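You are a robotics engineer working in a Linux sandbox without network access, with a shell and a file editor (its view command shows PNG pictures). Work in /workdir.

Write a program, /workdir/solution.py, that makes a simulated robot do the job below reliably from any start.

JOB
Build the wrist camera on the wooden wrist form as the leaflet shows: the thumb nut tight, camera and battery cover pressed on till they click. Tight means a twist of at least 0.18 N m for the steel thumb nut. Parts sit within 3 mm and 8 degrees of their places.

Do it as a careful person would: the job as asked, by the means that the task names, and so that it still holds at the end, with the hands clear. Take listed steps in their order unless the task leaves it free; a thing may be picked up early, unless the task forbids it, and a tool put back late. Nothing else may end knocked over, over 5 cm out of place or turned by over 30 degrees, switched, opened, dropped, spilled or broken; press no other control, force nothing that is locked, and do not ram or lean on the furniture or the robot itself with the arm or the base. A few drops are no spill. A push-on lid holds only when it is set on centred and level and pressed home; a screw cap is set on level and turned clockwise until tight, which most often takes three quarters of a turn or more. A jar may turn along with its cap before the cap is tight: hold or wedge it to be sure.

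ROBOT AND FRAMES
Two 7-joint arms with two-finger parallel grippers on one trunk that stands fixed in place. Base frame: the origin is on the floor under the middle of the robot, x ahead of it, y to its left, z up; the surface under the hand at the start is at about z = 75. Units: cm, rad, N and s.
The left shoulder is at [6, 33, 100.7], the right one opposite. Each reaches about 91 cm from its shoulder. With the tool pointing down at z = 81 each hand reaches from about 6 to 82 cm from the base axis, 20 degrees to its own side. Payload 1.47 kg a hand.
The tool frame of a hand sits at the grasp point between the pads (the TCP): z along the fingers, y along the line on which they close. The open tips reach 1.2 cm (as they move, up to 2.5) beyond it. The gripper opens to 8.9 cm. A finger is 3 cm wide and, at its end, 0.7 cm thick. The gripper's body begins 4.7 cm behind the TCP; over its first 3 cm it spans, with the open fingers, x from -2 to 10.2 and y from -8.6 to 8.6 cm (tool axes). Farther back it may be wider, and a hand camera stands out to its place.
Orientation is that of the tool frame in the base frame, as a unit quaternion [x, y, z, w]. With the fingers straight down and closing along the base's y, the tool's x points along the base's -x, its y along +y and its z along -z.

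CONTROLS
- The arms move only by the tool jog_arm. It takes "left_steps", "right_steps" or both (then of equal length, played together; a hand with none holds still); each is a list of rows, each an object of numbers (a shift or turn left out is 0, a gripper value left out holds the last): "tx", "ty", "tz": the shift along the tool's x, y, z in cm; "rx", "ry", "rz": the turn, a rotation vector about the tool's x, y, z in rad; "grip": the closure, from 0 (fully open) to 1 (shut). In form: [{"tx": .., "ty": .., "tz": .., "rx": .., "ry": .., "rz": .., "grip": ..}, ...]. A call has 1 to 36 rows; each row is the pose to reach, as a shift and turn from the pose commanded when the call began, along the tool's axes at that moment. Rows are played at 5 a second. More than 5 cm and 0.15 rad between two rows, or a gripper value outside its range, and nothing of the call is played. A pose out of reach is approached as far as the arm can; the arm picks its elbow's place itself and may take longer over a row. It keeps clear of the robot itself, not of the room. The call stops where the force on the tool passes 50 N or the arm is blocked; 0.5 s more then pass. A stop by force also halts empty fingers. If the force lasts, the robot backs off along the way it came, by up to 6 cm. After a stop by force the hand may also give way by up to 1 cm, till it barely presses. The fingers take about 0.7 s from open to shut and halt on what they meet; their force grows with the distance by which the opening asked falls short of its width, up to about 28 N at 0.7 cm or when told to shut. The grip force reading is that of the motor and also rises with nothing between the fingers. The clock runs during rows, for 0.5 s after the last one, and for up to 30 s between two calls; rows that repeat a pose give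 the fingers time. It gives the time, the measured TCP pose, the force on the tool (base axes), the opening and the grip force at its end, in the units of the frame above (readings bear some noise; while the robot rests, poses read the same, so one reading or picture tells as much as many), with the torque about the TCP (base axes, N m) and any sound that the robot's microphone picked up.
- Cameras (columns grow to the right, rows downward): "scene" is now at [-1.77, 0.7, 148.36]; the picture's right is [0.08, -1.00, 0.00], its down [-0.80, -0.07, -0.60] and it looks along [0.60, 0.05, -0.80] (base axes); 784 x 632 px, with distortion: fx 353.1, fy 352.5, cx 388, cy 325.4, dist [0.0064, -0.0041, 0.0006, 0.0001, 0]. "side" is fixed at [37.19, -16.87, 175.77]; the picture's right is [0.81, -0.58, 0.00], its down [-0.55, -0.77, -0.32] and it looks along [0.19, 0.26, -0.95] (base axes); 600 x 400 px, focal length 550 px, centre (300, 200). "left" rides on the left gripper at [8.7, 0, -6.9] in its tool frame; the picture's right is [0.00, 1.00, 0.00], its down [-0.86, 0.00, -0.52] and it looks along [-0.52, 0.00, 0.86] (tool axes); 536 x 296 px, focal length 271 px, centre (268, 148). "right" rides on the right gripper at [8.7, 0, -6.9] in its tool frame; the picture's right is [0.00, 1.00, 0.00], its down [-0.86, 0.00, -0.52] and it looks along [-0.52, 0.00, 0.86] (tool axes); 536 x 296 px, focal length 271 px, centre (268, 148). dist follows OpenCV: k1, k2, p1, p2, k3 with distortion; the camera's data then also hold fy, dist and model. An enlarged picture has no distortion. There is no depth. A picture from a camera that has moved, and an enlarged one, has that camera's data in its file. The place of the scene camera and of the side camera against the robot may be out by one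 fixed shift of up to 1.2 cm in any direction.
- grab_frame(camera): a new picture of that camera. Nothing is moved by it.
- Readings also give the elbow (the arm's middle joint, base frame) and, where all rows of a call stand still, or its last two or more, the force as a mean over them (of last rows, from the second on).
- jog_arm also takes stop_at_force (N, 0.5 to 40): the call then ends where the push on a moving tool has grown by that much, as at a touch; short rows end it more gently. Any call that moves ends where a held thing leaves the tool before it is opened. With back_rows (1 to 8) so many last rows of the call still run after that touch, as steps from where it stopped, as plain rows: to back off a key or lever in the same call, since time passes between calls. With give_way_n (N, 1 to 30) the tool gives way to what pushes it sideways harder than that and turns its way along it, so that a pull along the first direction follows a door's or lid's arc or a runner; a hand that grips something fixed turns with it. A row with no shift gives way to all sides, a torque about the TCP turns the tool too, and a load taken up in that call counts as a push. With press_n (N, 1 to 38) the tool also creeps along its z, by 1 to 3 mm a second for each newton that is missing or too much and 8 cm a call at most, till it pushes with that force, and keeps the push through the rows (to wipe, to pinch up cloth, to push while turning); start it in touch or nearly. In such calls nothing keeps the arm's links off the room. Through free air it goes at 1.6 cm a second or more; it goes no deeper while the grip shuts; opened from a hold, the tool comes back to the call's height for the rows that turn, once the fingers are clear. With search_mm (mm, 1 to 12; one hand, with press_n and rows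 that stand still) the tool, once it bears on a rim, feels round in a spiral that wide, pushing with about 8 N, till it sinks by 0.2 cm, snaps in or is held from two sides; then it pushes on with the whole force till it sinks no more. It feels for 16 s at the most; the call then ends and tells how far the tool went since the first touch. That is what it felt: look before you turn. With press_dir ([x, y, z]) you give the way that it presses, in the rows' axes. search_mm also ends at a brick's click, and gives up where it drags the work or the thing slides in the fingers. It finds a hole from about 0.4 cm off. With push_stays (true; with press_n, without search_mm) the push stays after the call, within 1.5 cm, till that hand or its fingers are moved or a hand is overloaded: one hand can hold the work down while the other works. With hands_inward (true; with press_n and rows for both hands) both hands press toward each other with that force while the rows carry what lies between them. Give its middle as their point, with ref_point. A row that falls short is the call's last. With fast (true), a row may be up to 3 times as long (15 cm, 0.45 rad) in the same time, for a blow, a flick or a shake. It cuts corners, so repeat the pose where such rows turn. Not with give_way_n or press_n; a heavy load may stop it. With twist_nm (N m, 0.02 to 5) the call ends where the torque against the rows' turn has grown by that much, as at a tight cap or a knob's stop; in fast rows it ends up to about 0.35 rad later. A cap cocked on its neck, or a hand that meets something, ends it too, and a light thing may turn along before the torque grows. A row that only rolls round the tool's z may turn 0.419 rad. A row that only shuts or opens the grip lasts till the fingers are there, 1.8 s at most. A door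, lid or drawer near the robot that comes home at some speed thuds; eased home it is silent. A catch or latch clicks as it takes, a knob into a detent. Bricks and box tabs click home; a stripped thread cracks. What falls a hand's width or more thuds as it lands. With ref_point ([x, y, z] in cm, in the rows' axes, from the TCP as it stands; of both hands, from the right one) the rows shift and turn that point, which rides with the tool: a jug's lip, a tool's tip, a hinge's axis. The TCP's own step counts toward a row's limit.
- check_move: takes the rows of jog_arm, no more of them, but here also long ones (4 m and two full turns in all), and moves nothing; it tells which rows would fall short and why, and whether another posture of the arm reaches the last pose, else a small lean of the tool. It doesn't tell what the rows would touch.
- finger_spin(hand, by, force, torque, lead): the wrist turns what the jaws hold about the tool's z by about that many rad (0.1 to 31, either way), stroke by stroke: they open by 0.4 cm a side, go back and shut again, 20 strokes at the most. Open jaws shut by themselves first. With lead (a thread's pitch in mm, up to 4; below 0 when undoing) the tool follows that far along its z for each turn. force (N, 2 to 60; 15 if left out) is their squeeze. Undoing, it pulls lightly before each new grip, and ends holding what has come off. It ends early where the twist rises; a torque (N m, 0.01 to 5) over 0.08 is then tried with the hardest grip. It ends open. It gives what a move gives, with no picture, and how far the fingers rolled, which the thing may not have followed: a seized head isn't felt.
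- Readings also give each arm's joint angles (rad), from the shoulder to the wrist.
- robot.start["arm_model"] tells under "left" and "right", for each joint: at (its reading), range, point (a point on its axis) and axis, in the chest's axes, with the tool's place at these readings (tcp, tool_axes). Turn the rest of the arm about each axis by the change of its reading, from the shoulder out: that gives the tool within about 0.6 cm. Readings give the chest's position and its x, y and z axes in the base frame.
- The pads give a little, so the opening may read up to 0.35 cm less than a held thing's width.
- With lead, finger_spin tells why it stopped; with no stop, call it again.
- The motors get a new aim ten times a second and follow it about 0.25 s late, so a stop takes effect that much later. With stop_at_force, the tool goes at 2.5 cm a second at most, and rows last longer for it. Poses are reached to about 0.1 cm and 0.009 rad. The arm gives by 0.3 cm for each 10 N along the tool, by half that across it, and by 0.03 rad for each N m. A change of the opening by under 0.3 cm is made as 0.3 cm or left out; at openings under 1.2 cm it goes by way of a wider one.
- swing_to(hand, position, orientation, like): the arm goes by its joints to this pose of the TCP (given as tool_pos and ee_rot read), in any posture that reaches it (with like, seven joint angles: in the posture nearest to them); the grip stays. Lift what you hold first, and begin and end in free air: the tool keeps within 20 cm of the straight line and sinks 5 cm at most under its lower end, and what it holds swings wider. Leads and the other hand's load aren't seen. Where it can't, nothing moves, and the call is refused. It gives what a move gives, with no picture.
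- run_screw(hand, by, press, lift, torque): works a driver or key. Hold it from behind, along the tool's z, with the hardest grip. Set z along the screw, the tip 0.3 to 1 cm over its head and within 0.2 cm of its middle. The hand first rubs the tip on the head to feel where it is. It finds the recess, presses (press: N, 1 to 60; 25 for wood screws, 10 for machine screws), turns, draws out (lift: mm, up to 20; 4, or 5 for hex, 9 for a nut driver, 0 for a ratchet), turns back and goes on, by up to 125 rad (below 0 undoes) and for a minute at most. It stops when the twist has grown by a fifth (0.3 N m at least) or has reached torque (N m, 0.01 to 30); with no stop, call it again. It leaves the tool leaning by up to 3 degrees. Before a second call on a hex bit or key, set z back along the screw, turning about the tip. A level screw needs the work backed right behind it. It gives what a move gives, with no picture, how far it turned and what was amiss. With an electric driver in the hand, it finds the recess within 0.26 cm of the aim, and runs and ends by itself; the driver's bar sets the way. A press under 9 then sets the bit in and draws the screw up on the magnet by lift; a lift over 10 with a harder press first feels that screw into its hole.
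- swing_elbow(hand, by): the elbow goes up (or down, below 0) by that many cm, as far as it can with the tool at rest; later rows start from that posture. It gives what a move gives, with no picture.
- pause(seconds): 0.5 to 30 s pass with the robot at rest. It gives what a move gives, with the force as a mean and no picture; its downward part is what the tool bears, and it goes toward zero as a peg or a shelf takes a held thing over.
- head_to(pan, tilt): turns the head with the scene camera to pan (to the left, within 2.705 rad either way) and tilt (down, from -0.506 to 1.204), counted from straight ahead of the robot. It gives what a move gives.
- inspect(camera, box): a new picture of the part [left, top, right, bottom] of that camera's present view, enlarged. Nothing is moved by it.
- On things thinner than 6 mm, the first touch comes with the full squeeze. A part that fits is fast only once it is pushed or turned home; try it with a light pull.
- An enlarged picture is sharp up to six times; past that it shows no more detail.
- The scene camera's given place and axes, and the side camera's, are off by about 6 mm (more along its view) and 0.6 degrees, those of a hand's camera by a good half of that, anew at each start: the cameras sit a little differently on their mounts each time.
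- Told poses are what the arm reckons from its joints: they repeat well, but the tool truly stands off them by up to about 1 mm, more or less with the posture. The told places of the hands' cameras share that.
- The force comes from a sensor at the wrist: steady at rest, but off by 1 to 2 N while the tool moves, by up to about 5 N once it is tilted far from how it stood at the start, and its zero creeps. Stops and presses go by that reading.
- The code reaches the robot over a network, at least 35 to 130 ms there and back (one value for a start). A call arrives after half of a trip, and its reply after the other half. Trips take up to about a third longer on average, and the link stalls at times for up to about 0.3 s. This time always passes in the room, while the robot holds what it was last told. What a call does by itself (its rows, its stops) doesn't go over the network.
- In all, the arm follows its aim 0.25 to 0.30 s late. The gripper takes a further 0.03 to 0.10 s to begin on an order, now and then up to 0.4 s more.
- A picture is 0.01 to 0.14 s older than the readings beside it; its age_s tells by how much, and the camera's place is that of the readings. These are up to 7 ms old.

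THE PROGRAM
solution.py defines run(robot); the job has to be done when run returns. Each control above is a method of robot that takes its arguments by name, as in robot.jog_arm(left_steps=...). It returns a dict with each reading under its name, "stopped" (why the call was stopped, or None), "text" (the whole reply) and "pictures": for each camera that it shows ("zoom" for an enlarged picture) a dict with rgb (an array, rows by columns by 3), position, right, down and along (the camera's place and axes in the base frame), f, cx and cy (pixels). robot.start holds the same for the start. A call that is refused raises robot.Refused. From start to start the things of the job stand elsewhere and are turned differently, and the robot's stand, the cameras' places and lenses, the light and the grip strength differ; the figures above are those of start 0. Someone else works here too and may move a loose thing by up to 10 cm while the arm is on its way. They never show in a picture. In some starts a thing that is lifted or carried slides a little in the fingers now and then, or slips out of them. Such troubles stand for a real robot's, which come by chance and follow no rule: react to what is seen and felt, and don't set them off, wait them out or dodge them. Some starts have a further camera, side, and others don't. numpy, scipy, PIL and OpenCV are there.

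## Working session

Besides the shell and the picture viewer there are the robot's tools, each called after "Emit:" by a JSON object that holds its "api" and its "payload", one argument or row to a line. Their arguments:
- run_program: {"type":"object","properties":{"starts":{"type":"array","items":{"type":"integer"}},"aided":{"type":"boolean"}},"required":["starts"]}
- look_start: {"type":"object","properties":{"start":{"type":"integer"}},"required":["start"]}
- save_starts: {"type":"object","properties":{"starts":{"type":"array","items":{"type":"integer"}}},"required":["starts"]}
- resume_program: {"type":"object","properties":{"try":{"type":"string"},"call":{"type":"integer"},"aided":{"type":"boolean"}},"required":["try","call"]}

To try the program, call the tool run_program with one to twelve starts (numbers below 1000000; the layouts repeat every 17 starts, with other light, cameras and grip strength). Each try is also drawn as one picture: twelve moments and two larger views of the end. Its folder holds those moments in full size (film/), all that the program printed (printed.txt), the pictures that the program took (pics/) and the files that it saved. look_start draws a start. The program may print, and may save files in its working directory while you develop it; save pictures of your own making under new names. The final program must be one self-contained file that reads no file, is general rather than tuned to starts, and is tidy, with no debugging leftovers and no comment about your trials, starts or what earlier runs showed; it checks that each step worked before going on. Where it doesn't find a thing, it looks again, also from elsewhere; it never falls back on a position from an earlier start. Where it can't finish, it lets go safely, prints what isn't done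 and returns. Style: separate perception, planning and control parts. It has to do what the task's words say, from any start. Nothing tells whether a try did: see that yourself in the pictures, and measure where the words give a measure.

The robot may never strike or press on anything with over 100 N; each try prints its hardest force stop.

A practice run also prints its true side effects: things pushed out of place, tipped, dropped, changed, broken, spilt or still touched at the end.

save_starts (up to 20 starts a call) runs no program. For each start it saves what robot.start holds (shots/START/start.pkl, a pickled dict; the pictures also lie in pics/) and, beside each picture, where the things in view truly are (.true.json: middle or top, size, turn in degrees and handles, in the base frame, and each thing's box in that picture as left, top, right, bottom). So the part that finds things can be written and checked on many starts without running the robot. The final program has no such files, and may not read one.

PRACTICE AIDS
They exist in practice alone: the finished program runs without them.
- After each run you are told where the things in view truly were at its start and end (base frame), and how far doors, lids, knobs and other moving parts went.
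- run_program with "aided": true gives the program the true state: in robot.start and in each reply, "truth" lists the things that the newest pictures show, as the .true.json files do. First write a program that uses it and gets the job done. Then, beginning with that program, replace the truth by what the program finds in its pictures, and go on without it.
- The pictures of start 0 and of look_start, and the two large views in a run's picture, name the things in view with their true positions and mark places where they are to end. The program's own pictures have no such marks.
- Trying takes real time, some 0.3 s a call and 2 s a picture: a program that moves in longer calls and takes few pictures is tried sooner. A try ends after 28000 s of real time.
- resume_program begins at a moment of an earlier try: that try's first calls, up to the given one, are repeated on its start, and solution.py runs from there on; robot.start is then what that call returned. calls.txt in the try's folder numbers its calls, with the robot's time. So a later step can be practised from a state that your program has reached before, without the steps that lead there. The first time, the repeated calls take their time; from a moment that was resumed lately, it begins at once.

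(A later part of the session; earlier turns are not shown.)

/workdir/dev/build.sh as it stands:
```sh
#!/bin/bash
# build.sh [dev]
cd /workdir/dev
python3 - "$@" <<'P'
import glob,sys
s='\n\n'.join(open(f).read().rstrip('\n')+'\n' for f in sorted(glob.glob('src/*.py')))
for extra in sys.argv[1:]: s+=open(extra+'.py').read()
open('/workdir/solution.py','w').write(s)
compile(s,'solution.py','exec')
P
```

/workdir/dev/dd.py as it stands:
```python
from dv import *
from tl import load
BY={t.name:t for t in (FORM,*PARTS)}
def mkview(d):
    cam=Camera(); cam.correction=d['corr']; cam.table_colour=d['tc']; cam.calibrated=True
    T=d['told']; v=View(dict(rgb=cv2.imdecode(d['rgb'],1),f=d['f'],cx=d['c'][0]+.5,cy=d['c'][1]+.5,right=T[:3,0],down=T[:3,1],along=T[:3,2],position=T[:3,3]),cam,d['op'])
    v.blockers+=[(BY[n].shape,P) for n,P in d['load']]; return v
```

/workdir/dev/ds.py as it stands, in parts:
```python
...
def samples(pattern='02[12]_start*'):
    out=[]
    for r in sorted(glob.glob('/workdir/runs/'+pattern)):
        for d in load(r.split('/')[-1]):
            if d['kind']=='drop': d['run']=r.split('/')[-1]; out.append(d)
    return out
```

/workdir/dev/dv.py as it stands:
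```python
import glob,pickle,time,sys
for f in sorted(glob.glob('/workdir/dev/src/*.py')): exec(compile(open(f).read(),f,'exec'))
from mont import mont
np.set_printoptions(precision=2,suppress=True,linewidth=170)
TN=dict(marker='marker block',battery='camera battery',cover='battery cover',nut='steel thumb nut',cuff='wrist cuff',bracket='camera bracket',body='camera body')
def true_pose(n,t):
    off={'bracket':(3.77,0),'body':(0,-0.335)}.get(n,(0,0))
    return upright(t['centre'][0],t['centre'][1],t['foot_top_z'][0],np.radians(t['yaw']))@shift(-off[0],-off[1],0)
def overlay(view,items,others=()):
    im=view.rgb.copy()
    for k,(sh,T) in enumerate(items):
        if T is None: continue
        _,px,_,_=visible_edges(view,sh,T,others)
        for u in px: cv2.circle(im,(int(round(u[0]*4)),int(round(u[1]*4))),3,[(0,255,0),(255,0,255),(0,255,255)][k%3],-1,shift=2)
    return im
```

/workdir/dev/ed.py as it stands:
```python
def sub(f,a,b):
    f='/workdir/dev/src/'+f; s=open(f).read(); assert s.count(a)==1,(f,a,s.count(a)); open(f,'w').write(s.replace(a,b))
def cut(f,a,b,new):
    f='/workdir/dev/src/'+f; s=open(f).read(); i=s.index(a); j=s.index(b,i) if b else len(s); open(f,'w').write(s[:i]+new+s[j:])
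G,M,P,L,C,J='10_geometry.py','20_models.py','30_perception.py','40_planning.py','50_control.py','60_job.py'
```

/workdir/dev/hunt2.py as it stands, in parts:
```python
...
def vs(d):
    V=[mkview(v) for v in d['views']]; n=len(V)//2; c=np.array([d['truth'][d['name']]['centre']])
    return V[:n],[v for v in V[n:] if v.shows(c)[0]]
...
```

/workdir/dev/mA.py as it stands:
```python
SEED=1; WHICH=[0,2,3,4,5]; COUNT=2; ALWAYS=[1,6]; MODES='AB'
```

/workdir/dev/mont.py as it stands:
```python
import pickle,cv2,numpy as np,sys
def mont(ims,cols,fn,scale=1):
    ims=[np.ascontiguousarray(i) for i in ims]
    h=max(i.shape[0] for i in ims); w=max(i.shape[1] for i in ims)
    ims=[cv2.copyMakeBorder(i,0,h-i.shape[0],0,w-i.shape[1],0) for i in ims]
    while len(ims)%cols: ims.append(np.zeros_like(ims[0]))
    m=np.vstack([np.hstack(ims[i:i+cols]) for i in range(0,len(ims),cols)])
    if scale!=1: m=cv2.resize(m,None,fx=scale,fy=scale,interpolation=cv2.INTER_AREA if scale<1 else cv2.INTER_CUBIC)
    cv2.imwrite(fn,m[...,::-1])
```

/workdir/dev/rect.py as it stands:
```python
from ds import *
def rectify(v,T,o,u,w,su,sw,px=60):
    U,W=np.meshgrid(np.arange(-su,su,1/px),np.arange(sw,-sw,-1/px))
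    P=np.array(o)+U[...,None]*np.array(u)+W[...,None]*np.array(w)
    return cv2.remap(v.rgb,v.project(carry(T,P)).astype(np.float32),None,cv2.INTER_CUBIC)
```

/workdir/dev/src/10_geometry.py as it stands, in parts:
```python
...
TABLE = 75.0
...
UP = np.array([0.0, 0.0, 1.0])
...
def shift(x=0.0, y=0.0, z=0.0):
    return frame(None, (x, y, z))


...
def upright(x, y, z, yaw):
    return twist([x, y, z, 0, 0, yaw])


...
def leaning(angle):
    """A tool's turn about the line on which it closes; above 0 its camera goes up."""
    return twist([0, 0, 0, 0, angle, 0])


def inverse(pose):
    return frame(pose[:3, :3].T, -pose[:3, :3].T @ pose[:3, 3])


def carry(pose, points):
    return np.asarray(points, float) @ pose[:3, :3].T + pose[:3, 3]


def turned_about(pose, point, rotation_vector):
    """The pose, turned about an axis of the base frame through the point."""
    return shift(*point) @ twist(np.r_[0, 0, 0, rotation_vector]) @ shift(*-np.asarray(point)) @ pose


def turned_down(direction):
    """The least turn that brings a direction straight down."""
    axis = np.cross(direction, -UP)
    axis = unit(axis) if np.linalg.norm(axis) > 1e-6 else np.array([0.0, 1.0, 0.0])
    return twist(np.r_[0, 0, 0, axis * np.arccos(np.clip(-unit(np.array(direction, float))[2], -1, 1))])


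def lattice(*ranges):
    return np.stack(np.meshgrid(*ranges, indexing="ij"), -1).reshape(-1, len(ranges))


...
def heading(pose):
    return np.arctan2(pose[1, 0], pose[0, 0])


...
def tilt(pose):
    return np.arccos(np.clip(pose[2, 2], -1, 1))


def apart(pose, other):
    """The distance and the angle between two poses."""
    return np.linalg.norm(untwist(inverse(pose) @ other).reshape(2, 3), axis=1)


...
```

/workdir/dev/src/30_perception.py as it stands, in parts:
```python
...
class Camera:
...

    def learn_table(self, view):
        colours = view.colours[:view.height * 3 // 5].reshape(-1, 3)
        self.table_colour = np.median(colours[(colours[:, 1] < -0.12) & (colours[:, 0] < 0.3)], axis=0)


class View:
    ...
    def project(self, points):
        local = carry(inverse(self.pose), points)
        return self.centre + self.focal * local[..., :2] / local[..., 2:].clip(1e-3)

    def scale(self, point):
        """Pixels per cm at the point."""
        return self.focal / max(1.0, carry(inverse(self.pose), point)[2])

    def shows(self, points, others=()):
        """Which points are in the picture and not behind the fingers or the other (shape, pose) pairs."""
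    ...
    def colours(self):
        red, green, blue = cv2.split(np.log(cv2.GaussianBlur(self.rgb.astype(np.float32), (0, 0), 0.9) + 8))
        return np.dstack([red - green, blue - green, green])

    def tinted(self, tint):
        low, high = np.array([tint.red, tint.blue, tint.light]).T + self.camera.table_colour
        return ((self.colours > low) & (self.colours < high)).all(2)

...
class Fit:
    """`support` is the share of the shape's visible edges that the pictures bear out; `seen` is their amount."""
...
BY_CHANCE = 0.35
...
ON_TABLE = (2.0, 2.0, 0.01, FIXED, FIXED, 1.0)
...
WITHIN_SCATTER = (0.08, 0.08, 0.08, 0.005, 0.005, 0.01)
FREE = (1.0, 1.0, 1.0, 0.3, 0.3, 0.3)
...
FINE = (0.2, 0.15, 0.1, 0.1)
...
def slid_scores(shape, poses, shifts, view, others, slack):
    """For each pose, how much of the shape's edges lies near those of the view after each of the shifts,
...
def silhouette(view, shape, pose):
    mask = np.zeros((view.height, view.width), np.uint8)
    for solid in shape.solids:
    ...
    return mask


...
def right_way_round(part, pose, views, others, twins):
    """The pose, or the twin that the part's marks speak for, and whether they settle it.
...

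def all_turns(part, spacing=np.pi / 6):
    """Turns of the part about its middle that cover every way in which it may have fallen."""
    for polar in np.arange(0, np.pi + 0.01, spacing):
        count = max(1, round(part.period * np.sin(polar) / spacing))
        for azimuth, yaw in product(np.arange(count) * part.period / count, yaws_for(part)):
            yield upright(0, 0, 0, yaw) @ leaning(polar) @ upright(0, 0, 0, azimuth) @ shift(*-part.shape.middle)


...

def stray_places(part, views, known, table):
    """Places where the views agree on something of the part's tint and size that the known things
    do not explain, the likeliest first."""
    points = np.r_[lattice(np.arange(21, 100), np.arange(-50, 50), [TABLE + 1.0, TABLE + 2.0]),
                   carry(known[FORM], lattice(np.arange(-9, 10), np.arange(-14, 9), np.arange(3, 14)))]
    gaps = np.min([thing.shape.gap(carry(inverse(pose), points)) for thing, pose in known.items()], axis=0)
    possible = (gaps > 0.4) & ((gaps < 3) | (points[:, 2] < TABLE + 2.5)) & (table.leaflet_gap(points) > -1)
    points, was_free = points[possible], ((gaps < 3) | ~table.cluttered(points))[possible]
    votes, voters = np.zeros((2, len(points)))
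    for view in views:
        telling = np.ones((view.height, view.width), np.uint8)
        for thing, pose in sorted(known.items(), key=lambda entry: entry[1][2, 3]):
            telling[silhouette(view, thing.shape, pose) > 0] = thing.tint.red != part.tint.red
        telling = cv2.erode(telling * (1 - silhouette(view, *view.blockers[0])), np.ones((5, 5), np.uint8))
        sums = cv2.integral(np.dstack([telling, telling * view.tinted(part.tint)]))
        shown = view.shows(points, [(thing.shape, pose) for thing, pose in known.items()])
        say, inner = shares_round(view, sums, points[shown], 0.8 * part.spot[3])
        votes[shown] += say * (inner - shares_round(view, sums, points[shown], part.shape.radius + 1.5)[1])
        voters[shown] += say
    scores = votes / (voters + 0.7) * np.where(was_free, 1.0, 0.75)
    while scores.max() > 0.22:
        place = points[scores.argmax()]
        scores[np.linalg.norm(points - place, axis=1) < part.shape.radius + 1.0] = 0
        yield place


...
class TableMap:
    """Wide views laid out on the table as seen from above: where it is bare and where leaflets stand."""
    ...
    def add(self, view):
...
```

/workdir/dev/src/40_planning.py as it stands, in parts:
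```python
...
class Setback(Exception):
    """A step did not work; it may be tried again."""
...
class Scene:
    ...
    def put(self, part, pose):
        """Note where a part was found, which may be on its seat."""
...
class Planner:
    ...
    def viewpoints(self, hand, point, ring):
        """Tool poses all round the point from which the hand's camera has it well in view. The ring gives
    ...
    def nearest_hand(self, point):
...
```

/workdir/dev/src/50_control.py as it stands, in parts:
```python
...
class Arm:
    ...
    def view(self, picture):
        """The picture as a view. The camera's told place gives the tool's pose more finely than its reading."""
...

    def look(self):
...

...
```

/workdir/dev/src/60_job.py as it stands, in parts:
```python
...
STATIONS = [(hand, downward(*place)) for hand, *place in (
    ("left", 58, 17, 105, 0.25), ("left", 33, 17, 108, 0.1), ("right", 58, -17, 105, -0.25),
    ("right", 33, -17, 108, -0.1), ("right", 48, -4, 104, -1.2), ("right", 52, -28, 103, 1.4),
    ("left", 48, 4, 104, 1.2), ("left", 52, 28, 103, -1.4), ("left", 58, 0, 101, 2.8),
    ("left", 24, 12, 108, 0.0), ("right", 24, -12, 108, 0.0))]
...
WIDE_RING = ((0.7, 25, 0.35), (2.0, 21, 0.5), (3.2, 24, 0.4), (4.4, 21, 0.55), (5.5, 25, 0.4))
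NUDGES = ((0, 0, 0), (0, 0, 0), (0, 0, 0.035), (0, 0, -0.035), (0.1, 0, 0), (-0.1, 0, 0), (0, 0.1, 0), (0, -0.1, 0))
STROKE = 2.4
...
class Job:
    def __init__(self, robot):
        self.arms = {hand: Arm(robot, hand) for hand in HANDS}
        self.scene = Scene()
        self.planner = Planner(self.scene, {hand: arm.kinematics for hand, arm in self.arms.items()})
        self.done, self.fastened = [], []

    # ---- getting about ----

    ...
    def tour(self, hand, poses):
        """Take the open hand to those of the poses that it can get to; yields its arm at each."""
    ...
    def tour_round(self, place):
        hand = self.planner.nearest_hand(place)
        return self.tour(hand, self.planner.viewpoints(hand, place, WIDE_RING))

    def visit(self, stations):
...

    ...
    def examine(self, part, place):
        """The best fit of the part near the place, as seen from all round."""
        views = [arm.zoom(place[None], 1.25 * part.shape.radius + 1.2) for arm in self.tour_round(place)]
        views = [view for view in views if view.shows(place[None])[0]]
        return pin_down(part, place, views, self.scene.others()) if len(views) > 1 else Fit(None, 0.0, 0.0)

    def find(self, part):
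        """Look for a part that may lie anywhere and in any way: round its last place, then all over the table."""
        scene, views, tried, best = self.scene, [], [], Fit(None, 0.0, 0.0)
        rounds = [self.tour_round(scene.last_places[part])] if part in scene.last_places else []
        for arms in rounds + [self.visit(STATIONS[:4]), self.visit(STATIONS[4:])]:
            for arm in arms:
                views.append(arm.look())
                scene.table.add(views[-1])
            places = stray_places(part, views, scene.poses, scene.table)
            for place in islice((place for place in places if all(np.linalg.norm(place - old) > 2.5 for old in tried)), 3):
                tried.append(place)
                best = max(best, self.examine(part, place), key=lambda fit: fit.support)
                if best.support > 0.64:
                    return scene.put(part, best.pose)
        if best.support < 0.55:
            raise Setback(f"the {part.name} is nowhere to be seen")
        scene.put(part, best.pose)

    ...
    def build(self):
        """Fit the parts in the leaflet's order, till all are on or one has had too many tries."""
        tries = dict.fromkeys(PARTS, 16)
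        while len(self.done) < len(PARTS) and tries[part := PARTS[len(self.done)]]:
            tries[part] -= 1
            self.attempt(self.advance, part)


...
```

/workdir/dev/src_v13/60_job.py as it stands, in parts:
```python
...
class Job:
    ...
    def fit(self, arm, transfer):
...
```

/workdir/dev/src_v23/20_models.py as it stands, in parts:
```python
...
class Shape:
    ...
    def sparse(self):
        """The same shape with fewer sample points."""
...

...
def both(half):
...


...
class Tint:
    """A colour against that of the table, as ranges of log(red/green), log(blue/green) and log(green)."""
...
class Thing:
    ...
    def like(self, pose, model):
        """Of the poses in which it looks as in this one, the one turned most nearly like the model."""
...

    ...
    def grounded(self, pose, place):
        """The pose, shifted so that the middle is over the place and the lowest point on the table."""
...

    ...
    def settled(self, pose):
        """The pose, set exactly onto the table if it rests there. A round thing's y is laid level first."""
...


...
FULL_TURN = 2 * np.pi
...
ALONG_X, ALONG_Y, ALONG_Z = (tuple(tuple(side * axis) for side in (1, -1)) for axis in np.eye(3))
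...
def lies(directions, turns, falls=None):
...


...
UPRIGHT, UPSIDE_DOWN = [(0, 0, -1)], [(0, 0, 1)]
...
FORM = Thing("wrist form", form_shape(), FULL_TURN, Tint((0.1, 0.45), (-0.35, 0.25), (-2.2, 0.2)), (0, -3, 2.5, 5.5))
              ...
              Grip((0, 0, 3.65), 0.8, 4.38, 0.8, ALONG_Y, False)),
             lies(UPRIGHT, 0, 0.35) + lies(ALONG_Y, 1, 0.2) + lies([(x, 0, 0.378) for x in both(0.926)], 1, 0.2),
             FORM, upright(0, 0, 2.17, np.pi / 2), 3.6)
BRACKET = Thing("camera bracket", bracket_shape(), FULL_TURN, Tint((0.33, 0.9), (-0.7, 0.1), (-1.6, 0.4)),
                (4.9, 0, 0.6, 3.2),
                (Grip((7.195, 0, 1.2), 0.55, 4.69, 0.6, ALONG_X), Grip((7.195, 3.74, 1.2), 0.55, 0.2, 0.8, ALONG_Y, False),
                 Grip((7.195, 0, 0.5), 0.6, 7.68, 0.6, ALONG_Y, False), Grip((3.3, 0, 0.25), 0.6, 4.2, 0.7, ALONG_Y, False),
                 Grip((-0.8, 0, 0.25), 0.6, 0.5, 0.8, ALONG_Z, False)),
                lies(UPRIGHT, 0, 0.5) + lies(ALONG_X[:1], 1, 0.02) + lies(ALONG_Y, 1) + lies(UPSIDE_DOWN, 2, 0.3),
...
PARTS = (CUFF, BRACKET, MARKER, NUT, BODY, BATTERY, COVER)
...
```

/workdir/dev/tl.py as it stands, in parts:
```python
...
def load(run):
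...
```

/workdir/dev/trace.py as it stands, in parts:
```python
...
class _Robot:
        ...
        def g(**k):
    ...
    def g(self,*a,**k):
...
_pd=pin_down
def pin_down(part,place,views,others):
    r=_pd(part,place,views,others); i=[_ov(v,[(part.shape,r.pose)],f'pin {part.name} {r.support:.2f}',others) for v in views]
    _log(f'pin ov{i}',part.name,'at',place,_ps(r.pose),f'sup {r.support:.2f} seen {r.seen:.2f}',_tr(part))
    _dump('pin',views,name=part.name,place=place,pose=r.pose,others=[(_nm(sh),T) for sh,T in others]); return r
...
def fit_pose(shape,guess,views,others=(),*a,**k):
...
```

```bash
cd /workdir/dev; for s in 3 7 10; do grep -h "pin ov\|DROPPED\|] find" ../runs/025_start$s/log.txt | head -9 | sed -E 's/truth.*//; s/camera |wrist //' | cut -c1-150; grep -h "DROPPED" ../runs/025_start$s/log.txt;  grep -h "pin ov" ../runs/025_start$s/log.txt | tail -1 | sed 's/.*truth//'; done
```

```text
[ 159  216.2] DROPPED B bracket  
[ 161  218.5] find bracket [61.25  -9.677 90.141] real 115
[ 185  257.3] pin ov[25, 26, 27, 28, 29] bracket at [ 55.533 -10.017  77.998] (61.06,-7.35,76.70 yaw-149.8 tilt180.0) sup 0.31 seen 1.45  
[ 196  306.6] pin ov[30, 31, 32, 33, 34] bracket at [60.532 -8.013 83.998] (63.08,-5.04,84.54 yaw-60.4 tilt90.0) sup 0.25 seen 1.01  
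[ 243  408.1] pin ov[35, 36, 37] bracket at [63. -8. 77.] (62.51,-5.01,84.54 yaw-72.5 tilt90.0) sup 0.31 seen 0.61  
[ 243  408.1] find bracket [61.25  -9.677 90.141] real 405
[ 267  471.9] pin ov[38, 39, 40, 41, 42] bracket at [ 55.533 -10.017  77.998] (59.09,-11.48,75.00 yaw98.3 tilt0.0) sup 0.25 seen 1.57  
[ 279  521.9] pin ov[43, 44, 45, 46, 47] bracket at [60.532 -8.013 83.998] (63.03,-5.06,84.54 yaw-94.1 tilt90.0) sup 0.26 seen 1.01  
[ 326  623.4] pin ov[48, 49, 50] bracket at [63. -8. 77.] (62.95,-4.20,84.54 yaw84.3 tilt90.0) sup 0.31 seen 0.80  
[ 159  216.2] DROPPED B camera bracket  truth c[56.7, -9.6, 79.4] yaw-154.0 tilt41 z[75.0, 83.8]
 c[56.7, -9.6, 79.4] yaw-154.0 tilt41 z[75.0, 83.8]
[ 142  195.2] DROPPED B bracket  
[ 144  197.5] find bracket [69.798 -4.568 90.337] real 110
[ 165  235.6] pin ov[19, 20, 21] bracket at [77.574 -3.908 77.978] (74.96,-3.75,78.84 yaw96.3 tilt90.0) sup 0.25 seen 1.14  
[ 204  319.9] find bracket [69.798 -4.568 90.337] real 207
[ 233  372.6] pin ov[22, 23] bracket at [72.574 -3.928 83.978] (72.32,-3.87,78.84 yaw74.2 tilt90.0) sup 0.24 seen 0.67  
[ 258  429.7] find bracket [69.798 -4.568 90.337] real 268
[ 287  482.9] pin ov[24, 25] bracket at [72.574 -3.928 83.978] (69.02,-0.20,84.54 yaw61.5 tilt90.0) sup 0.27 seen 0.65  
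[ 312  543.2] find bracket [69.798 -4.568 90.337] real 353
[ 341  593.4] pin ov[26, 27] bracket at [72.574 -3.928 83.978] (68.05,-0.93,84.69 yaw3.9 tilt89.6) sup 0.34 seen 0.43  
[ 142  195.2] DROPPED B camera bracket  truth c[78.8, 2.5, 75.8] yaw-94.0 tilt180 z[75.0, 76.7]
 c[78.8, 2.5, 75.8] yaw-94.0 tilt180 z[75.0, 76.7]
[ 111  133.1] DROPPED B cuff  
[ 113  136.1] find cuff [57.447  3.661 89.913] real 83
[ 137  170.7] pin ov[6, 7, 8, 9, 10] cuff at [54. 19. 77.] (53.82,15.57,77.51 yaw-38.4 tilt98.7) sup 0.48 seen 2.63  
[ 150  211.2] pin ov[11, 12, 13, 14, 15] cuff at [ 21. -43.  77.] (18.52,-37.65,78.56 yaw-82.4 tilt112.2) sup 0.16 seen 2.75  
[ 162  255.1] pin ov[16, 17, 18, 19] cuff at [79. 14. 77.] (78.25,6.89,77.19 yaw-0.2 tilt90.0) sup 0.23 seen 2.29  
[ 187  309.1] pin ov[20, 21, 22, 23] cuff at [ 81. -38.  77.] (82.32,-40.57,75.00 yaw-15.5 tilt0.0) sup 0.28 seen 2.33  
[ 198  350.6] pin ov[24, 25, 26, 27] cuff at [79.  1. 77.] (80.49,6.62,76.29 yaw24.3 tilt32.9) sup 0.40 seen 2.42  
[ 211  392.9] pin ov[28, 29, 30, 31] cuff at [79. -8. 77.] (86.61,-11.11,81.01 yaw-88.7 tilt101.0) sup 0.37 seen 2.24  
[ 247  471.2] pin ov[32, 33, 34, 35, 36] cuff at [ 78. -20.  77.] (81.71,-20.44,76.84 yaw176.0 tilt59.9) sup 0.38 seen 2.29  
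[ 111  133.1] DROPPED B wrist cuff  truth c[56.0, 18.6, 76.9] yaw141.0 tilt112 z[73.2, 80.6]
 c[56.0, 18.6, 76.9] yaw141.0 tilt112 z[73.2, 80.6]
```

```bash
cd /workdir/dev; cat ovm.py | head -20; python3 - <<'E'
import cv2,numpy as np
rows=[[cv2.resize(cv2.imread(f'/workdir/runs/025_start{s}/ov_{i:03d}.jpg'),(400,221)) for i in I] for s,I in ((3,(25,26,28,29)),(7,(19,20,21,22)),(10,(6,7,8,9)))]
cv2.imwrite('/workdir/pics/m1.png',np.vstack([np.hstack(r) for r in rows]))
E
```

```text
import sys,cv2
from mont import mont
r=sys.argv[1]; ims=[cv2.imread(f'/workdir/runs/{r}/ov_{int(i):03d}.jpg')[...,::-1] for i in sys.argv[2:]]
mont(ims,3,'/workdir/pics/m1.png')
```

View /workdir/pics/m1.png

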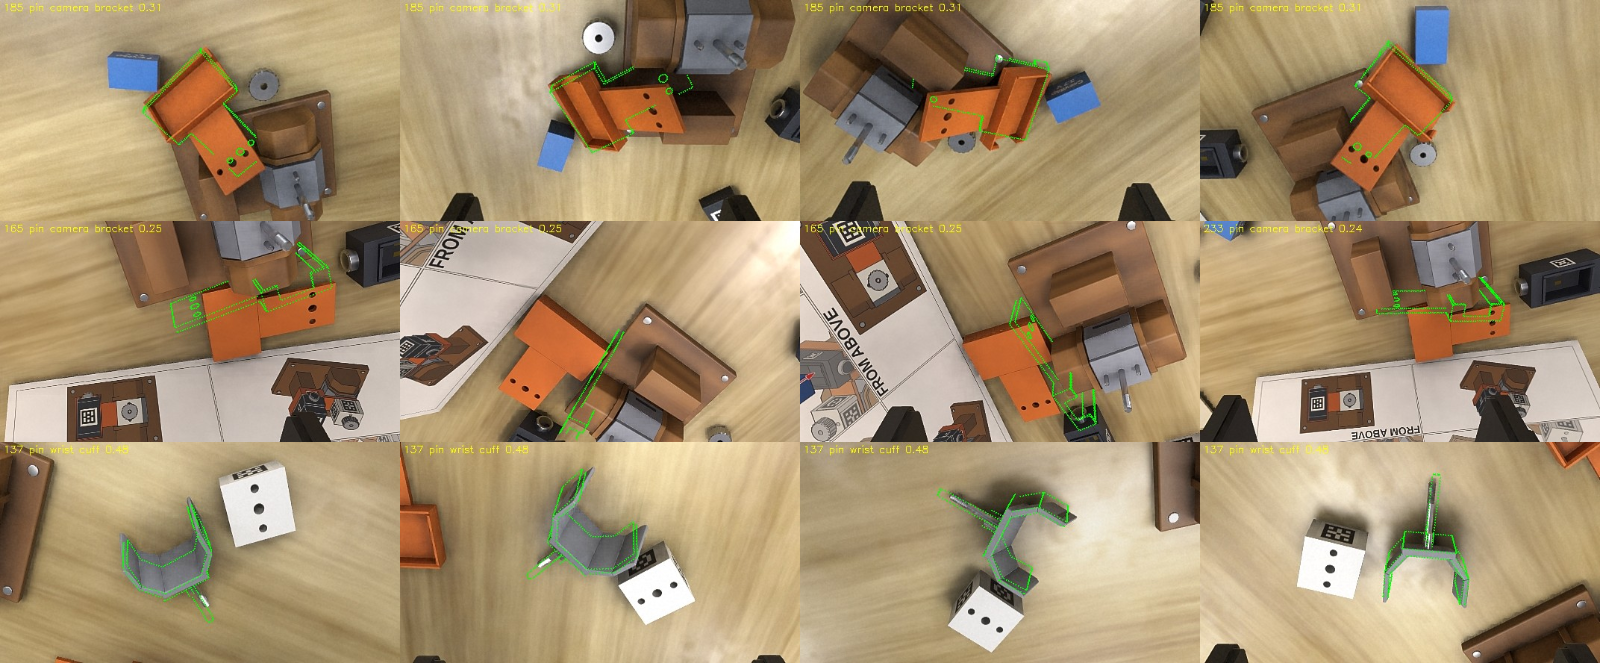

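```bash
cd /workdir/dev; cat > e9.py <<'E'
from ed import *
sub(M,'''lies(UPRIGHT, 0, 0.35) + lies(ALONG_Y, 1, 0.2) + lies([(x, 0, 0.378) for x in both(0.926)], 1, 0.2),''','''lies(UPRIGHT, 0, 0.35) + lies([*ALONG_Y, *product(both(0.926), [0], [0.378])], 1, 0.2)
             + lies(product([0], both(0.93), [0.368]), 1, 0.2),''')
cut(P,'def all_turns(','def stray_places(','''def telling_pixels(view, part, known):
    """Where the part's tint can only be the part's own: not on the fingers, nor on known things of a like tint."""
    telling = np.ones((view.height, view.width), np.uint8)
    for thing, pose in sorted(known.items(), key=lambda entry: entry[1][2, 3]):
        telling[silhouette(view, thing.shape, pose) > 0] = thing.tint.red != part.tint.red
    return cv2.erode(telling * (1 - silhouette(view, *view.blockers[0])), np.ones((5, 5), np.uint8))


class TintGauge:
    """Tells how well a part's silhouette is filled with its tint in a view, for many shifts at once."""
    PIXELS_PER_CM = 3.0

    def __init__(self, part, view, known, place, shifts):
        self.shape, self.view, self.place = part.shape, view, place
        self.shrink = self.PIXELS_PER_CM / view.scale(place)
        self.half = int(1.3 * part.shape.radius * self.PIXELS_PER_CM) + 2
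        slides = np.round(self.pixels(place + shifts)).astype(int)
        reach = np.abs(slides).max()
        self.columns, self.rows = (slides + reach).T
        telling = telling_pixels(view, part, known)
        may_hide = np.any([silhouette(view, thing.shape, pose) for thing, pose in known.items()], axis=0)
        evidence = telling * np.where(view.tinted(part.tint), 1.0, np.where(may_hide, -0.3, -1.0)).astype(np.float32)
        corner = self.half + reach - self.shrink * view.project(place)
        self.evidence = cv2.warpAffine(cv2.GaussianBlur(evidence, (0, 0), 0.5 / self.shrink),
                                       np.c_[self.shrink * np.eye(2), corner], (2 * (self.half + reach) + 1,) * 2)

    def pixels(self, points):
        return self.shrink * (self.view.project(points) - self.view.project(self.place))

    def scores(self, pose):
        """The pose has the part's middle at the place."""
        mask = np.zeros((2 * self.half + 1,) * 2, np.float32)
        corners = np.round(8 * (self.pixels(carry(pose, self.shape.corners)) + self.half)).astype(np.int32)
        for solid in np.split(corners, np.cumsum([len(solid) for solid in self.shape.solids])[:-1]):
            cv2.fillConvexPoly(mask, cv2.convexHull(solid), 1.0, shift=3)
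        return cv2.matchTemplate(self.evidence, mask, cv2.TM_CCORR)[self.rows, self.columns]


def all_turns(part, yaw_step, spacing=np.pi / 6):
    """Turns of the part about its middle that cover every way in which it may have fallen."""
    for polar in np.arange(0, np.pi + 0.01, spacing):
        count = max(1, round(part.period * np.sin(polar) / spacing))
        for azimuth, yaw in product(np.arange(count) * part.period / count, np.arange(0, FULL_TURN, yaw_step)):
            yield upright(0, 0, 0, yaw) @ leaning(polar) @ upright(0, 0, 0, azimuth) @ shift(*-part.shape.middle)


def filling_poses(part, place, views, known, keep=12):
    """Rough poses near the place in which the part covers most of what shows its tint."""
    steps = np.arange(-1, 1, 0.4 / (0.8 * part.shape.radius + 1)) * (0.8 * part.shape.radius + 1)
    shifts = lattice(steps, steps, steps[(steps + place[2] > TABLE) & (np.abs(steps) < 4.5)])
    gauges = [TintGauge(part, view, known, place, shifts) for view in views]

    def rated(pose):
        scores = sum(gauge.scores(pose) for gauge in gauges)
        return scores.max(), pose, shifts[scores.argmax()]

    def best_first(poses):
        return sorted(map(rated, poses), key=lambda entry: -entry[0])

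    chosen = []
    for _, pose, _ in best_first(shift(*place) @ turn for turn in all_turns(part, np.pi / 6)):
        if len(chosen) < keep and all(apart(part.like(pose, other), other)[1] > 0.7 for other in chosen):
            chosen.append(pose)
    for pose in chosen:
        for step in (0.25, 0.25, 0.12, 0.12, 0.06):
            _, pose, offset = best_first(turned_about(pose, place, step * axis) for axis in (0 * UP, *np.eye(3), *-np.eye(3)))[0]
        yield shift(*offset) @ pose


def pin_down(part, place, views, known):
    """The best fit of the part near the place, however it may lie, on the table or on the known things."""
    shape, others = part.shape, [(thing.shape, pose) for thing, pose in known.items()]
    reach, yaw_step = 0.4 * shape.radius + 1.0, 0.75 / min(shape.radius, 4.0)
    steps = np.linspace(-reach, reach, 11)

    def merit(fit):
        points = carry(fit.pose, shape.sparse.points)
        gap = min([points[:, 2].min() - TABLE] + [other.gap(carry(inverse(pose), points)).min() for other, pose in others])
        return (fit.support - BY_CHANCE) * fit.seen / (1 + (max(0.0, abs(gap) - 0.2) / 0.3) ** 2)

    def refined(poses, leeway, reaches=(0.7, 0.5, 0.35, 0.25, 0.15, 0.1)):
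        return sorted((fit_pose(shape, pose, views, others, leeway, reaches) for pose in poses), key=merit, reverse=True)

    def edged(poses, shifts, keep):
        swept = [slid_scores(shape.sparse, poses, shifts, view, others, 0.15 * reach) for view in views]
        scores = sum(score - BY_CHANCE * amount for score, amount in swept)
        return [shift(*shifts[scores[index].argmax()]) @ poses[index] for index in np.argsort(-scores.max(1))[:keep]]

    def jolted(fit):
        jolts = np.r_[np.zeros((1, 6)), np.eye(6), -np.eye(6)] * (0.3, 0.3, 0.3, 0.15, 0.15, 0.15)
        poses = [shift(*jolt[:3]) @ turned_about(fit.pose, carry(fit.pose, shape.middle), jolt[3:]) for jolt in jolts]
        better = refined(poses, FREE, (0.35, 0.25, 0.18, 0.12, 0.1))[0]
        return jolted(better) if merit(better) > merit(fit) + 0.05 else better

    filling = refined(filling_poses(part, place, views, known), FREE)
    place = carry(filling[0].pose, shape.middle) if merit(filling[0]) > 0.1 else place
    resting = [part.grounded(upright(0, 0, 0, yaw) @ turned_down(lie.down), place)
               for lie, yaw in product(part.lies, np.arange(0, FULL_TURN, yaw_step))]
    level = refined(edged(resting, lattice(steps, steps, [0]), 16), ON_TABLE)[0]
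    askew = refined(edged([shift(*place) @ turn for turn in all_turns(part, yaw_step)], lattice(steps, steps, steps), 24), FREE) if EDGE else []
    DBG[:]=[filling[0],level,*askew[:1]]
    askew = max(map(jolted, [level, *filling[:2], *askew[:2]]), key=merit)
    best = askew if merit(askew) > 1.2 * max(0.0, merit(level)) else level
    singly = [fit_pose(shape, best.pose, [view], others, WITHIN_SCATTER, FINE) for view in views]
    support = sum(fit.support * fit.seen for fit in singly) / max(0.5, sum(fit.seen for fit in singly))
    return Fit(part.settled(right_way_round(part, best.pose, views, others, part.twins)[0]), support, best.seen)
EDGE=False; DBG=[]

''')
cut(P,'''        telling = np.ones((view.height, view.width), np.uint8)
        for thing, pose in sorted(known.items(), key=lambda entry: entry[1][2, 3]):
            telling''','''        sums = cv2.integral''','''        telling = telling_pixels(view, part, known)
''')
sub(J,'pin_down(part, place, views, self.scene.others())','pin_down(part, place, views, self.scene.poses)')
E
python3 e9.py; python3 - <<'E'
s=open('/workdir/dev/trace.py').read()
s=s.replace("""def pin_down(part,place,views,others):
    r=_pd(part,place,views,others);""","""def pin_down(part,place,views,known):
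    others=[(t.shape,p) for t,p in known.items()]; r=_pd(part,place,views,known);""")
open('/workdir/dev/trace.py','w').write(s)
E
cat > mkset.py <<'E'
# test set of pin_down cases -> pins.pkl
from hunt2 import *
out=[]
for i,d in enumerate(samples()):
    th=BY[d['name']]; t=d['truth'][d['name']]; W,V=vs(d); c=np.array(t['centre']); n=len(d['views'])//2
    known={BY[k]:P for k,P in d['poses'].items()}; T=TableMap(); T.leaflet_feet=d['feet']
    place=next(p for p in stray_places(th,W,known,T) if np.abs(p-c).max()<4.5)
    out.append(dict(name=d['name'],place=place,views=[v for v in d['views'][n:] if mkview(v).shows(c[None])[0]],known=d['poses'],truth=t))
for run in sorted(glob.glob('/workdir/runs/02[5-9]_*')):
    seen=set()
    for d in load(run.split('/')[-1]):
        if d['kind']!='pin': continue
        t=d['truth'][d['name']]; key=(d['name'],tuple(t['centre']),tuple(np.round(d['place']/2)))
        if t['tilt']>3 and np.linalg.norm(d['place']-t['centre'])<8 and key not in seen:
            seen.add(key); out.append(dict(name=d['name'],place=d['place'],views=d['views'],known=dict(d['others']),truth=t))
pickle.dump(out,open('pins.pkl','wb')); print(len(out))
E
cat > pt.py <<'E'
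from dd import *
import os,dv
dv.EDGE=bool(os.environ.get('EDGE'))
def job(i):
    d=S[i]; th=BY[d['name']]; t=d['truth']; V=[mkview(v) for v in d['views']]; c=np.array(t['centre']); t0=time.time()
    f=pin_down(th,d['place'],V,{BY[n]:P for n,P in d['known'].items()})
    e=lambda f:np.linalg.norm(carry(f.pose,th.shape.middle)-c)+abs(np.degrees(tilt(f.pose))-t['tilt'])/20*(not th.twins)
    return e(f),f.support,time.time()-t0,f"{i} {th.name.split()[-1]} t{t['tilt']} off{np.linalg.norm(d['place']-c):.1f} sup {f.support:.2f} t{np.degrees(tilt(f.pose)):.0f} err{e(f):.2f} "+' '.join(f'{e(g):.1f}/{g.support:.2f}' for g in dv.DBG)
if __name__=='__main__':
    import multiprocessing as mp
    cv2.setNumThreads(1); S=pickle.load(open('pins.pkl','rb'))
    with mp.Pool(2) as p: R=p.map(job,list(map(int,sys.argv[1:])) or range(len(S)),1)
    for e,s,t,x in R:
        if e>.4 or s<.66 or len(R)<16: print(x,f'{t:.0f}s')
    print(len(R),'mean time',np.mean([r[2] for r in R]))
E
export OMP_NUM_THREADS=1; python3 mkset.py; timeout 500 python3 pt.py $(seq 42 54)
```

```text
56
42 cuff t112 off2.0 sup 0.80 t112 err0.12 0.2/0.79 0.1/0.72 14s
43 cuff t90 off3.6 sup 0.75 t90 err0.10 0.2/0.68 0.1/0.70 18s
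44 nut t90 off0.7 sup 0.79 t90 err0.12 0.3/0.73 0.1/0.64 8s
45 cover t180 off1.3 sup 0.88 t180 err0.04 1.0/0.51 0.0/0.87 17s
46 cover t180 off1.7 sup 0.85 t180 err0.15 1.2/0.52 0.1/0.76 19s
47 bracket t41 off1.9 sup 0.76 t40 err0.15 0.1/0.73 8.1/0.26 15s
48 bracket t41 off6.2 sup 0.25 t90 err10.74 4.3/0.20 10.7/0.25 13s
49 bracket t41 off6.9 sup 0.81 t40 err0.18 0.2/0.69 6.3/0.36 10s
50 bracket t10 off2.4 sup 0.77 t10 err0.19 0.3/0.67 9.4/0.50 20s
51 bracket t11 off3.2 sup 0.79 t11 err0.11 0.2/0.61 1.3/0.45 26s
52 battery t180 off0.8 sup 0.80 t180 err0.09 0.1/0.73 0.1/0.68 10s
53 cover t180 off0.3 sup 0.85 t180 err0.14 0.6/0.53 0.1/0.72 17s
54 cover t180 off0.5 sup 0.88 t180 err0.14 0.7/0.55 0.1/0.78 14s
13 mean time 15.342072395177988
```

```bash
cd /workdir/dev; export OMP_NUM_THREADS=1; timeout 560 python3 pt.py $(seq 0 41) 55
```

```text
24 bracket t12 off3.2 sup 0.59 t8 err0.71 10.1/0.31 1.3/0.42 10s
34 nut t180 off0.8 sup 0.74 t10 err8.61 7.8/0.45 5.7/0.52 7s
39 nut t180 off0.7 sup 0.71 t12 err8.65 8.6/0.67 15.9/0.79 6s
43 mean time 9.899601980697277
```

```bash
cd /workdir/dev; export OMP_NUM_THREADS=1; EDGE=1 timeout 560 python3 pt.py 24 34 39 48 55 47 31 30
```

```text
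24 bracket t12 off3.2 sup 0.53 t5 err0.96 10.1/0.31 1.3/0.42 1.2/0.45 30s
34 nut t180 off0.8 sup 0.69 t176 err0.36 7.8/0.45 5.7/0.52 0.4/0.65 13s
39 nut t180 off0.7 sup 0.67 t178 err0.20 8.6/0.67 15.9/0.79 0.2/0.64 11s
48 bracket t41 off6.2 sup 0.25 t90 err10.74 4.3/0.20 10.7/0.25 6.1/0.25 38s
55 bracket t180 off6.9 sup 0.89 t180 err0.10 1.3/0.49 0.1/0.82 0.1/0.82 24s
47 bracket t41 off1.9 sup 0.76 t40 err0.15 0.1/0.73 8.1/0.26 0.5/0.44 43s
31 bracket t39 off3.1 sup 0.77 t39 err0.20 0.2/0.76 5.9/0.21 0.5/0.42 40s
30 cuff t23 off1.3 sup 0.84 t23 err0.16 0.2/0.78 5.0/0.33 0.2/0.78 26s
8 mean time 28.022246479988098
```

```bash
cd /workdir/dev; export OMP_NUM_THREADS=1; cat > pv.py <<'E'
from dd import *
import dv
S=pickle.load(open('pins.pkl','rb')); rows=[]
for i in map(int,sys.argv[1:]):
    d=S[i]; th=BY[d['name']]; V=[mkview(v) for v in d['views']]; K={BY[n]:P for n,P in d['known'].items()}; c=np.array(d['truth']['centre'])
    P=list(filling_poses(th,d['place'],V,K)); print(d['truth'],d['place'],list(d['known']))
    for p in P: print(carry(p,th.shape.middle)-c,round(np.degrees(tilt(p))),round(np.degrees(heading(p))),end=';')
    rows.append(np.hstack([cv2.resize(overlay(v,[(th.shape,P[0])]),(320,177)) for v in V[:4]]))
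    rows.append(np.hstack([cv2.resize(np.dstack([(v.tinted(th.tint)*160+telling_pixels(v,th,K)*60).astype(np.uint8)]*3),(320,177)) for v in V[:4]]))
cv2.imwrite('/workdir/pics/m1.png',np.vstack(rows)[...,::-1])
E
python3 pv.py 24
```

```text
{'name': 'camera bracket', 'centre': [49.4, -1.3, 76.5], 'size': [11.5, 7.7, 1.7], 'yaw': -70.0, 'tilt': 12, 'foot_top_z': [74.7, 78.4]} [51. -4. 77.] ['wrist form', 'camera body', 'battery cover', 'battery', 'marker block', 'thumb nut']
[ 1.81 -2.49 -0.09] 139 173;[ 1.41 -2.49 -0.09] 48 172;[ 0.21 -0.89 -0.89] 44 -57;[-0.59 -2.89 -1.29] 43 23;[ 2.61 -3.29  1.11] 36 147;[ 2.21 -3.29  1.91] 90 -153;[ 2.61 -2.89 -0.49] 153 160;[-0.19 -3.69 -1.29] 134 44;[ 3.41 -0.89 -0.09] 33 -154;[ 1.41 -2.49 -0.09] 47 172;[ 1.41 -2.49 -0.49] 66 74;[ 1.81 -2.49  1.11] 95 -136;
```

View /workdir/pics/m1.png

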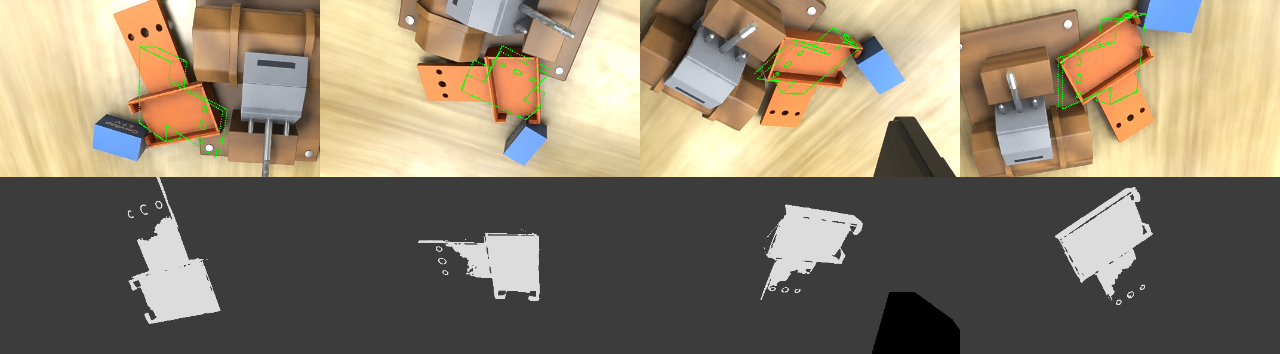

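```bash
cd /workdir/dev; export OMP_NUM_THREADS=1; cat > tc.py <<'E'
from dd import *
# colour ranges of the bracket / form / table over samples with true poses (from pin fits)
import collections
R=collections.defaultdict(list)
S=pickle.load(open('pins.pkl','rb')); d=S[24]; v=mkview(d['views'][0]); print('table',v.camera.table_colour)
for x,y in ((250,30),(265,90),(290,190),(100,150),(400,60),(480,100)): print((x,y),v.rgb[y,x],v.colours[y,x]-v.camera.table_colour)
for run in sorted(glob.glob('/workdir/runs/02[3-5]_*')):
    D=load(run.split('/')[-1]); out=[]
    for d in D:
        if d['kind']=='grasp' and d['name']=='camera bracket' or d['kind']=='cal':
            v=mkview(d['views'][0]); th=BRACKET if d['kind']=='grasp' else FORM
            m=cv2.erode(silhouette(v,th.shape,d['pose'])*(1-silhouette(v,*v.blockers[0])),np.ones((9,9)))>0
            c=(v.colours-v.camera.table_colour)[m]
            if len(c)>500 and th.name[-3:] not in [o[:3] for o in out]: out.append(f"{th.name[-3:]} red{np.percentile(c[:,0],(3,50,97))} light{np.percentile(c[:,2],(3,50,97))} sat{(v.rgb[m][:,0]>245).mean():.2f}")
    print(run[-8:],' | '.join(out))
E
python3 tc.py
```

```text
table [ 0.11 -0.32  5.38]
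(250, 30) [255 169 104] [ 0.29 -0.14 -0.2 ]
(265, 90) [255 161  97] [ 0.34 -0.16 -0.25]
(290, 190) [249 144  85] [ 0.42 -0.18 -0.37]
(100, 150) [237 214 162] [-0.    0.05  0.02]
(400, 60) [147 117  91] [ 0.13  0.05 -0.62]
(480, 100) [156 162 170] [-0.14  0.37 -0.24]
3_start3 orm red[0.09 0.16 0.23] light[-1.2  -0.48 -0.2 ] sat0.00 | ket red[0.42 0.5  0.65] light[-1.48 -0.58 -0.36] sat0.00
3_start6 orm red[0.08 0.15 0.23] light[-0.94 -0.37 -0.09] sat0.00 | ket red[0.36 0.47 0.62] light[-1.8  -0.93 -0.46] sat0.00
3_start8 orm red[0.1  0.17 0.23] light[-1.   -0.48 -0.23] sat0.00 | ket red[0.36 0.46 0.61] light[-1.67 -0.88 -0.47] sat0.00
3_start9 orm red[0.09 0.16 0.24] light[-0.97 -0.39 -0.13] sat0.01 | ket red[0.34 0.4  0.83] light[-1.98 -0.75 -0.28] sat0.19
4_start0 orm red[0.07 0.15 0.22] light[-0.99 -0.34 -0.07] sat0.00 | ket red[0.36 0.47 0.97] light[-1.99 -0.85 -0.25] sat0.00
4_start1 orm red[0.09 0.16 0.23] light[-0.99 -0.4  -0.14] sat0.00 | ket red[0.35 0.45 0.66] light[-2.02 -0.98 -0.45] sat0.00
4_start2 orm red[0.09 0.15 0.23] light[-0.99 -0.43 -0.17] sat0.00 | ket red[0.2 0.5 0.8] light[-2.19 -0.96 -0.64] sat0.00
4_start4 orm red[0.11 0.18 0.26] light[-1.08 -0.39 -0.1 ] sat0.00 | ket red[0.35 0.42 0.65] light[-1.8  -0.82 -0.37] sat0.00
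_start10 orm red[0.1  0.16 0.23] light[-0.9  -0.38 -0.11] sat0.00
_start11 orm red[0.07 0.15 0.23] light[-0.98 -0.36 -0.06] sat0.00 | ket red[0.38 0.47 0.9 ] light[-2.   -1.02 -0.2 ] sat0.00
_start12 orm red[0.08 0.16 0.23] light[-1.06 -0.51 -0.23] sat0.00 | ket red[0.45 0.5  0.67] light[-1.97 -0.87 -0.53] sat0.00
5_start3 orm red[0.09 0.16 0.23] light[-1.24 -0.52 -0.23] sat0.00 | ket red[0.45 0.51 0.65] light[-1.59 -0.61 -0.44] sat0.00
5_start5 orm red[0.1  0.17 0.24] light[-1.05 -0.52 -0.26] sat0.00 | ket red[0.35 0.46 0.64] light[-1.76 -0.93 -0.61] sat0.00
5_start7 orm red[0.11 0.18 0.23] light[-1.14 -0.5  -0.24] sat0.00 | ket red[0.42 0.47 0.84] light[-2.14 -1.13 -0.44] sat0.00
```

```bash
cd /workdir/dev; export OMP_NUM_THREADS=1; cat > e10.py <<'E'
from ed import *
sub(M,'Tint((0.33, 0.9), (-0.7, 0.1), (-1.6, 0.4))','Tint((0.27, 1.0), (-0.7, 0.1), (-2.0, 0.4))')
cut(P,'    askew = refined(edged([shift','    best = askew if','''    turns = [shift(*place) @ turn for turn in all_turns(part, yaw_step)]
    edging = refined(edged(turns, lattice(steps, steps, steps), 24), FREE) if shape.radius < 5 else []
    askew = max(map(jolted, [level, *filling[:2], *edging[:2]]), key=merit)
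''')
sub(P,'EDGE=False; DBG=[]\n','\n')
sub(J,'''        self.done, self.fastened = [], []
''','''        self.done, self.fastened = [], []
        self.vain_searches = 0
''')
sub(J,'''        hand = self.planner.nearest_hand(place)
        return self.tour(hand, self.planner.viewpoints(hand, place, WIDE_RING))
''','''        hand, turn = self.planner.nearest_hand(place), RING_TURNS[self.vain_searches]
        return self.tour(hand, self.planner.viewpoints(hand, place, np.add(WIDE_RING, (turn, 0, 0))))
''')
sub(J,'NUDGES = (','RING_TURNS = (0.0, 0.35, -0.35, 0.15)\nNUDGES = (')
cut(J,'    def find(self','    def learn_table','''    def fits_of(self, part):
        """Fits of the part wherever it seems to be: round its last place first, then all over the table."""
        scene, views, tried = self.scene, [], []
        rounds = [self.tour_round(scene.last_places[part])] if part in scene.last_places else []
        for arms in rounds + [self.visit(STATIONS[:4]), self.visit(STATIONS[4:])]:
            for arm in arms:
                views.append(arm.look())
                scene.table.add(views[-1])
            places = stray_places(part, views, scene.poses, scene.table)
            for place in islice((place for place in places if all(np.linalg.norm(place - old) > 2.5 for old in tried)), 3):
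                tried.append(place)
                yield self.examine(part, place)

    def find(self, part):
        """Look for a part that may lie anywhere and in any way."""
        best = Fit(None, 0.0, 0.0)
        for fit in self.fits_of(part):
            best = max(best, fit, key=lambda fit: fit.support)
            if best.support > 0.64:
                break
        if best.support < 0.55:
            self.vain_searches += 1
            raise Setback(f"the {part.name} is nowhere to be seen")
        self.vain_searches = 0
        self.scene.put(part, best.pose)

''')
sub(J,'''        tries = dict.fromkeys(PARTS, 16)
        while len(self.done) < len(PARTS) and tries[part := PARTS[len(self.done)]]:
            tries[part] -= 1
''','''        tries = dict.fromkeys(PARTS, 20)
        while len(self.done) < len(PARTS) and self.vain_searches < len(RING_TURNS):
            part = PARTS[len(self.done)]
            if not tries[part]:
                break
            tries[part] -= 1
''')
E
python3 e10.py; sed -i "s/+' '.join(f'{e(g):.1f}\/{g.support:.2f}' for g in dv.DBG)//" pt.py; python3 -c "
from dv import *
print([(p.name,round(p.shape.radius,1)) for p in PARTS])"; timeout 570 python3 pt.py 24 34 39 48 55 47 31 30 23 1 3 10 11 50 51
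```

```text
[('wrist cuff', np.float64(5.7)), ('camera bracket', np.float64(7.0)), ('marker block', np.float64(3.5)), ('thumb nut', np.float64(1.5)), ('camera body', np.float64(4.7)), ('battery', np.float64(2.8)), ('battery cover', np.float64(3.5))]
24 bracket t12 off3.2 sup 0.80 t11 err0.21  12s
34 nut t180 off0.8 sup 0.69 t176 err0.36  12s
39 nut t180 off0.7 sup 0.67 t178 err0.20  11s
48 bracket t41 off6.2 sup 0.74 t40 err0.13  17s
55 bracket t180 off6.9 sup 0.89 t180 err0.10  8s
47 bracket t41 off1.9 sup 0.76 t40 err0.15  14s
31 bracket t39 off3.1 sup 0.77 t39 err0.20  12s
30 cuff t23 off1.3 sup 0.84 t23 err0.16  13s
23 cuff t58 off2.2 sup 0.80 t59 err0.18  13s
1 cuff t112 off2.2 sup 0.74 t112 err0.16  11s
3 bracket t0 off2.9 sup 0.83 t0 err0.06  23s
10 bracket t0 off3.0 sup 0.81 t0 err0.07  16s
11 bracket t0 off2.5 sup 0.75 t0 err0.07  21s
50 bracket t10 off2.4 sup 0.77 t10 err0.19  19s
51 bracket t11 off3.2 sup 0.79 t11 err0.11  26s
15 mean time 15.256931988398234
```

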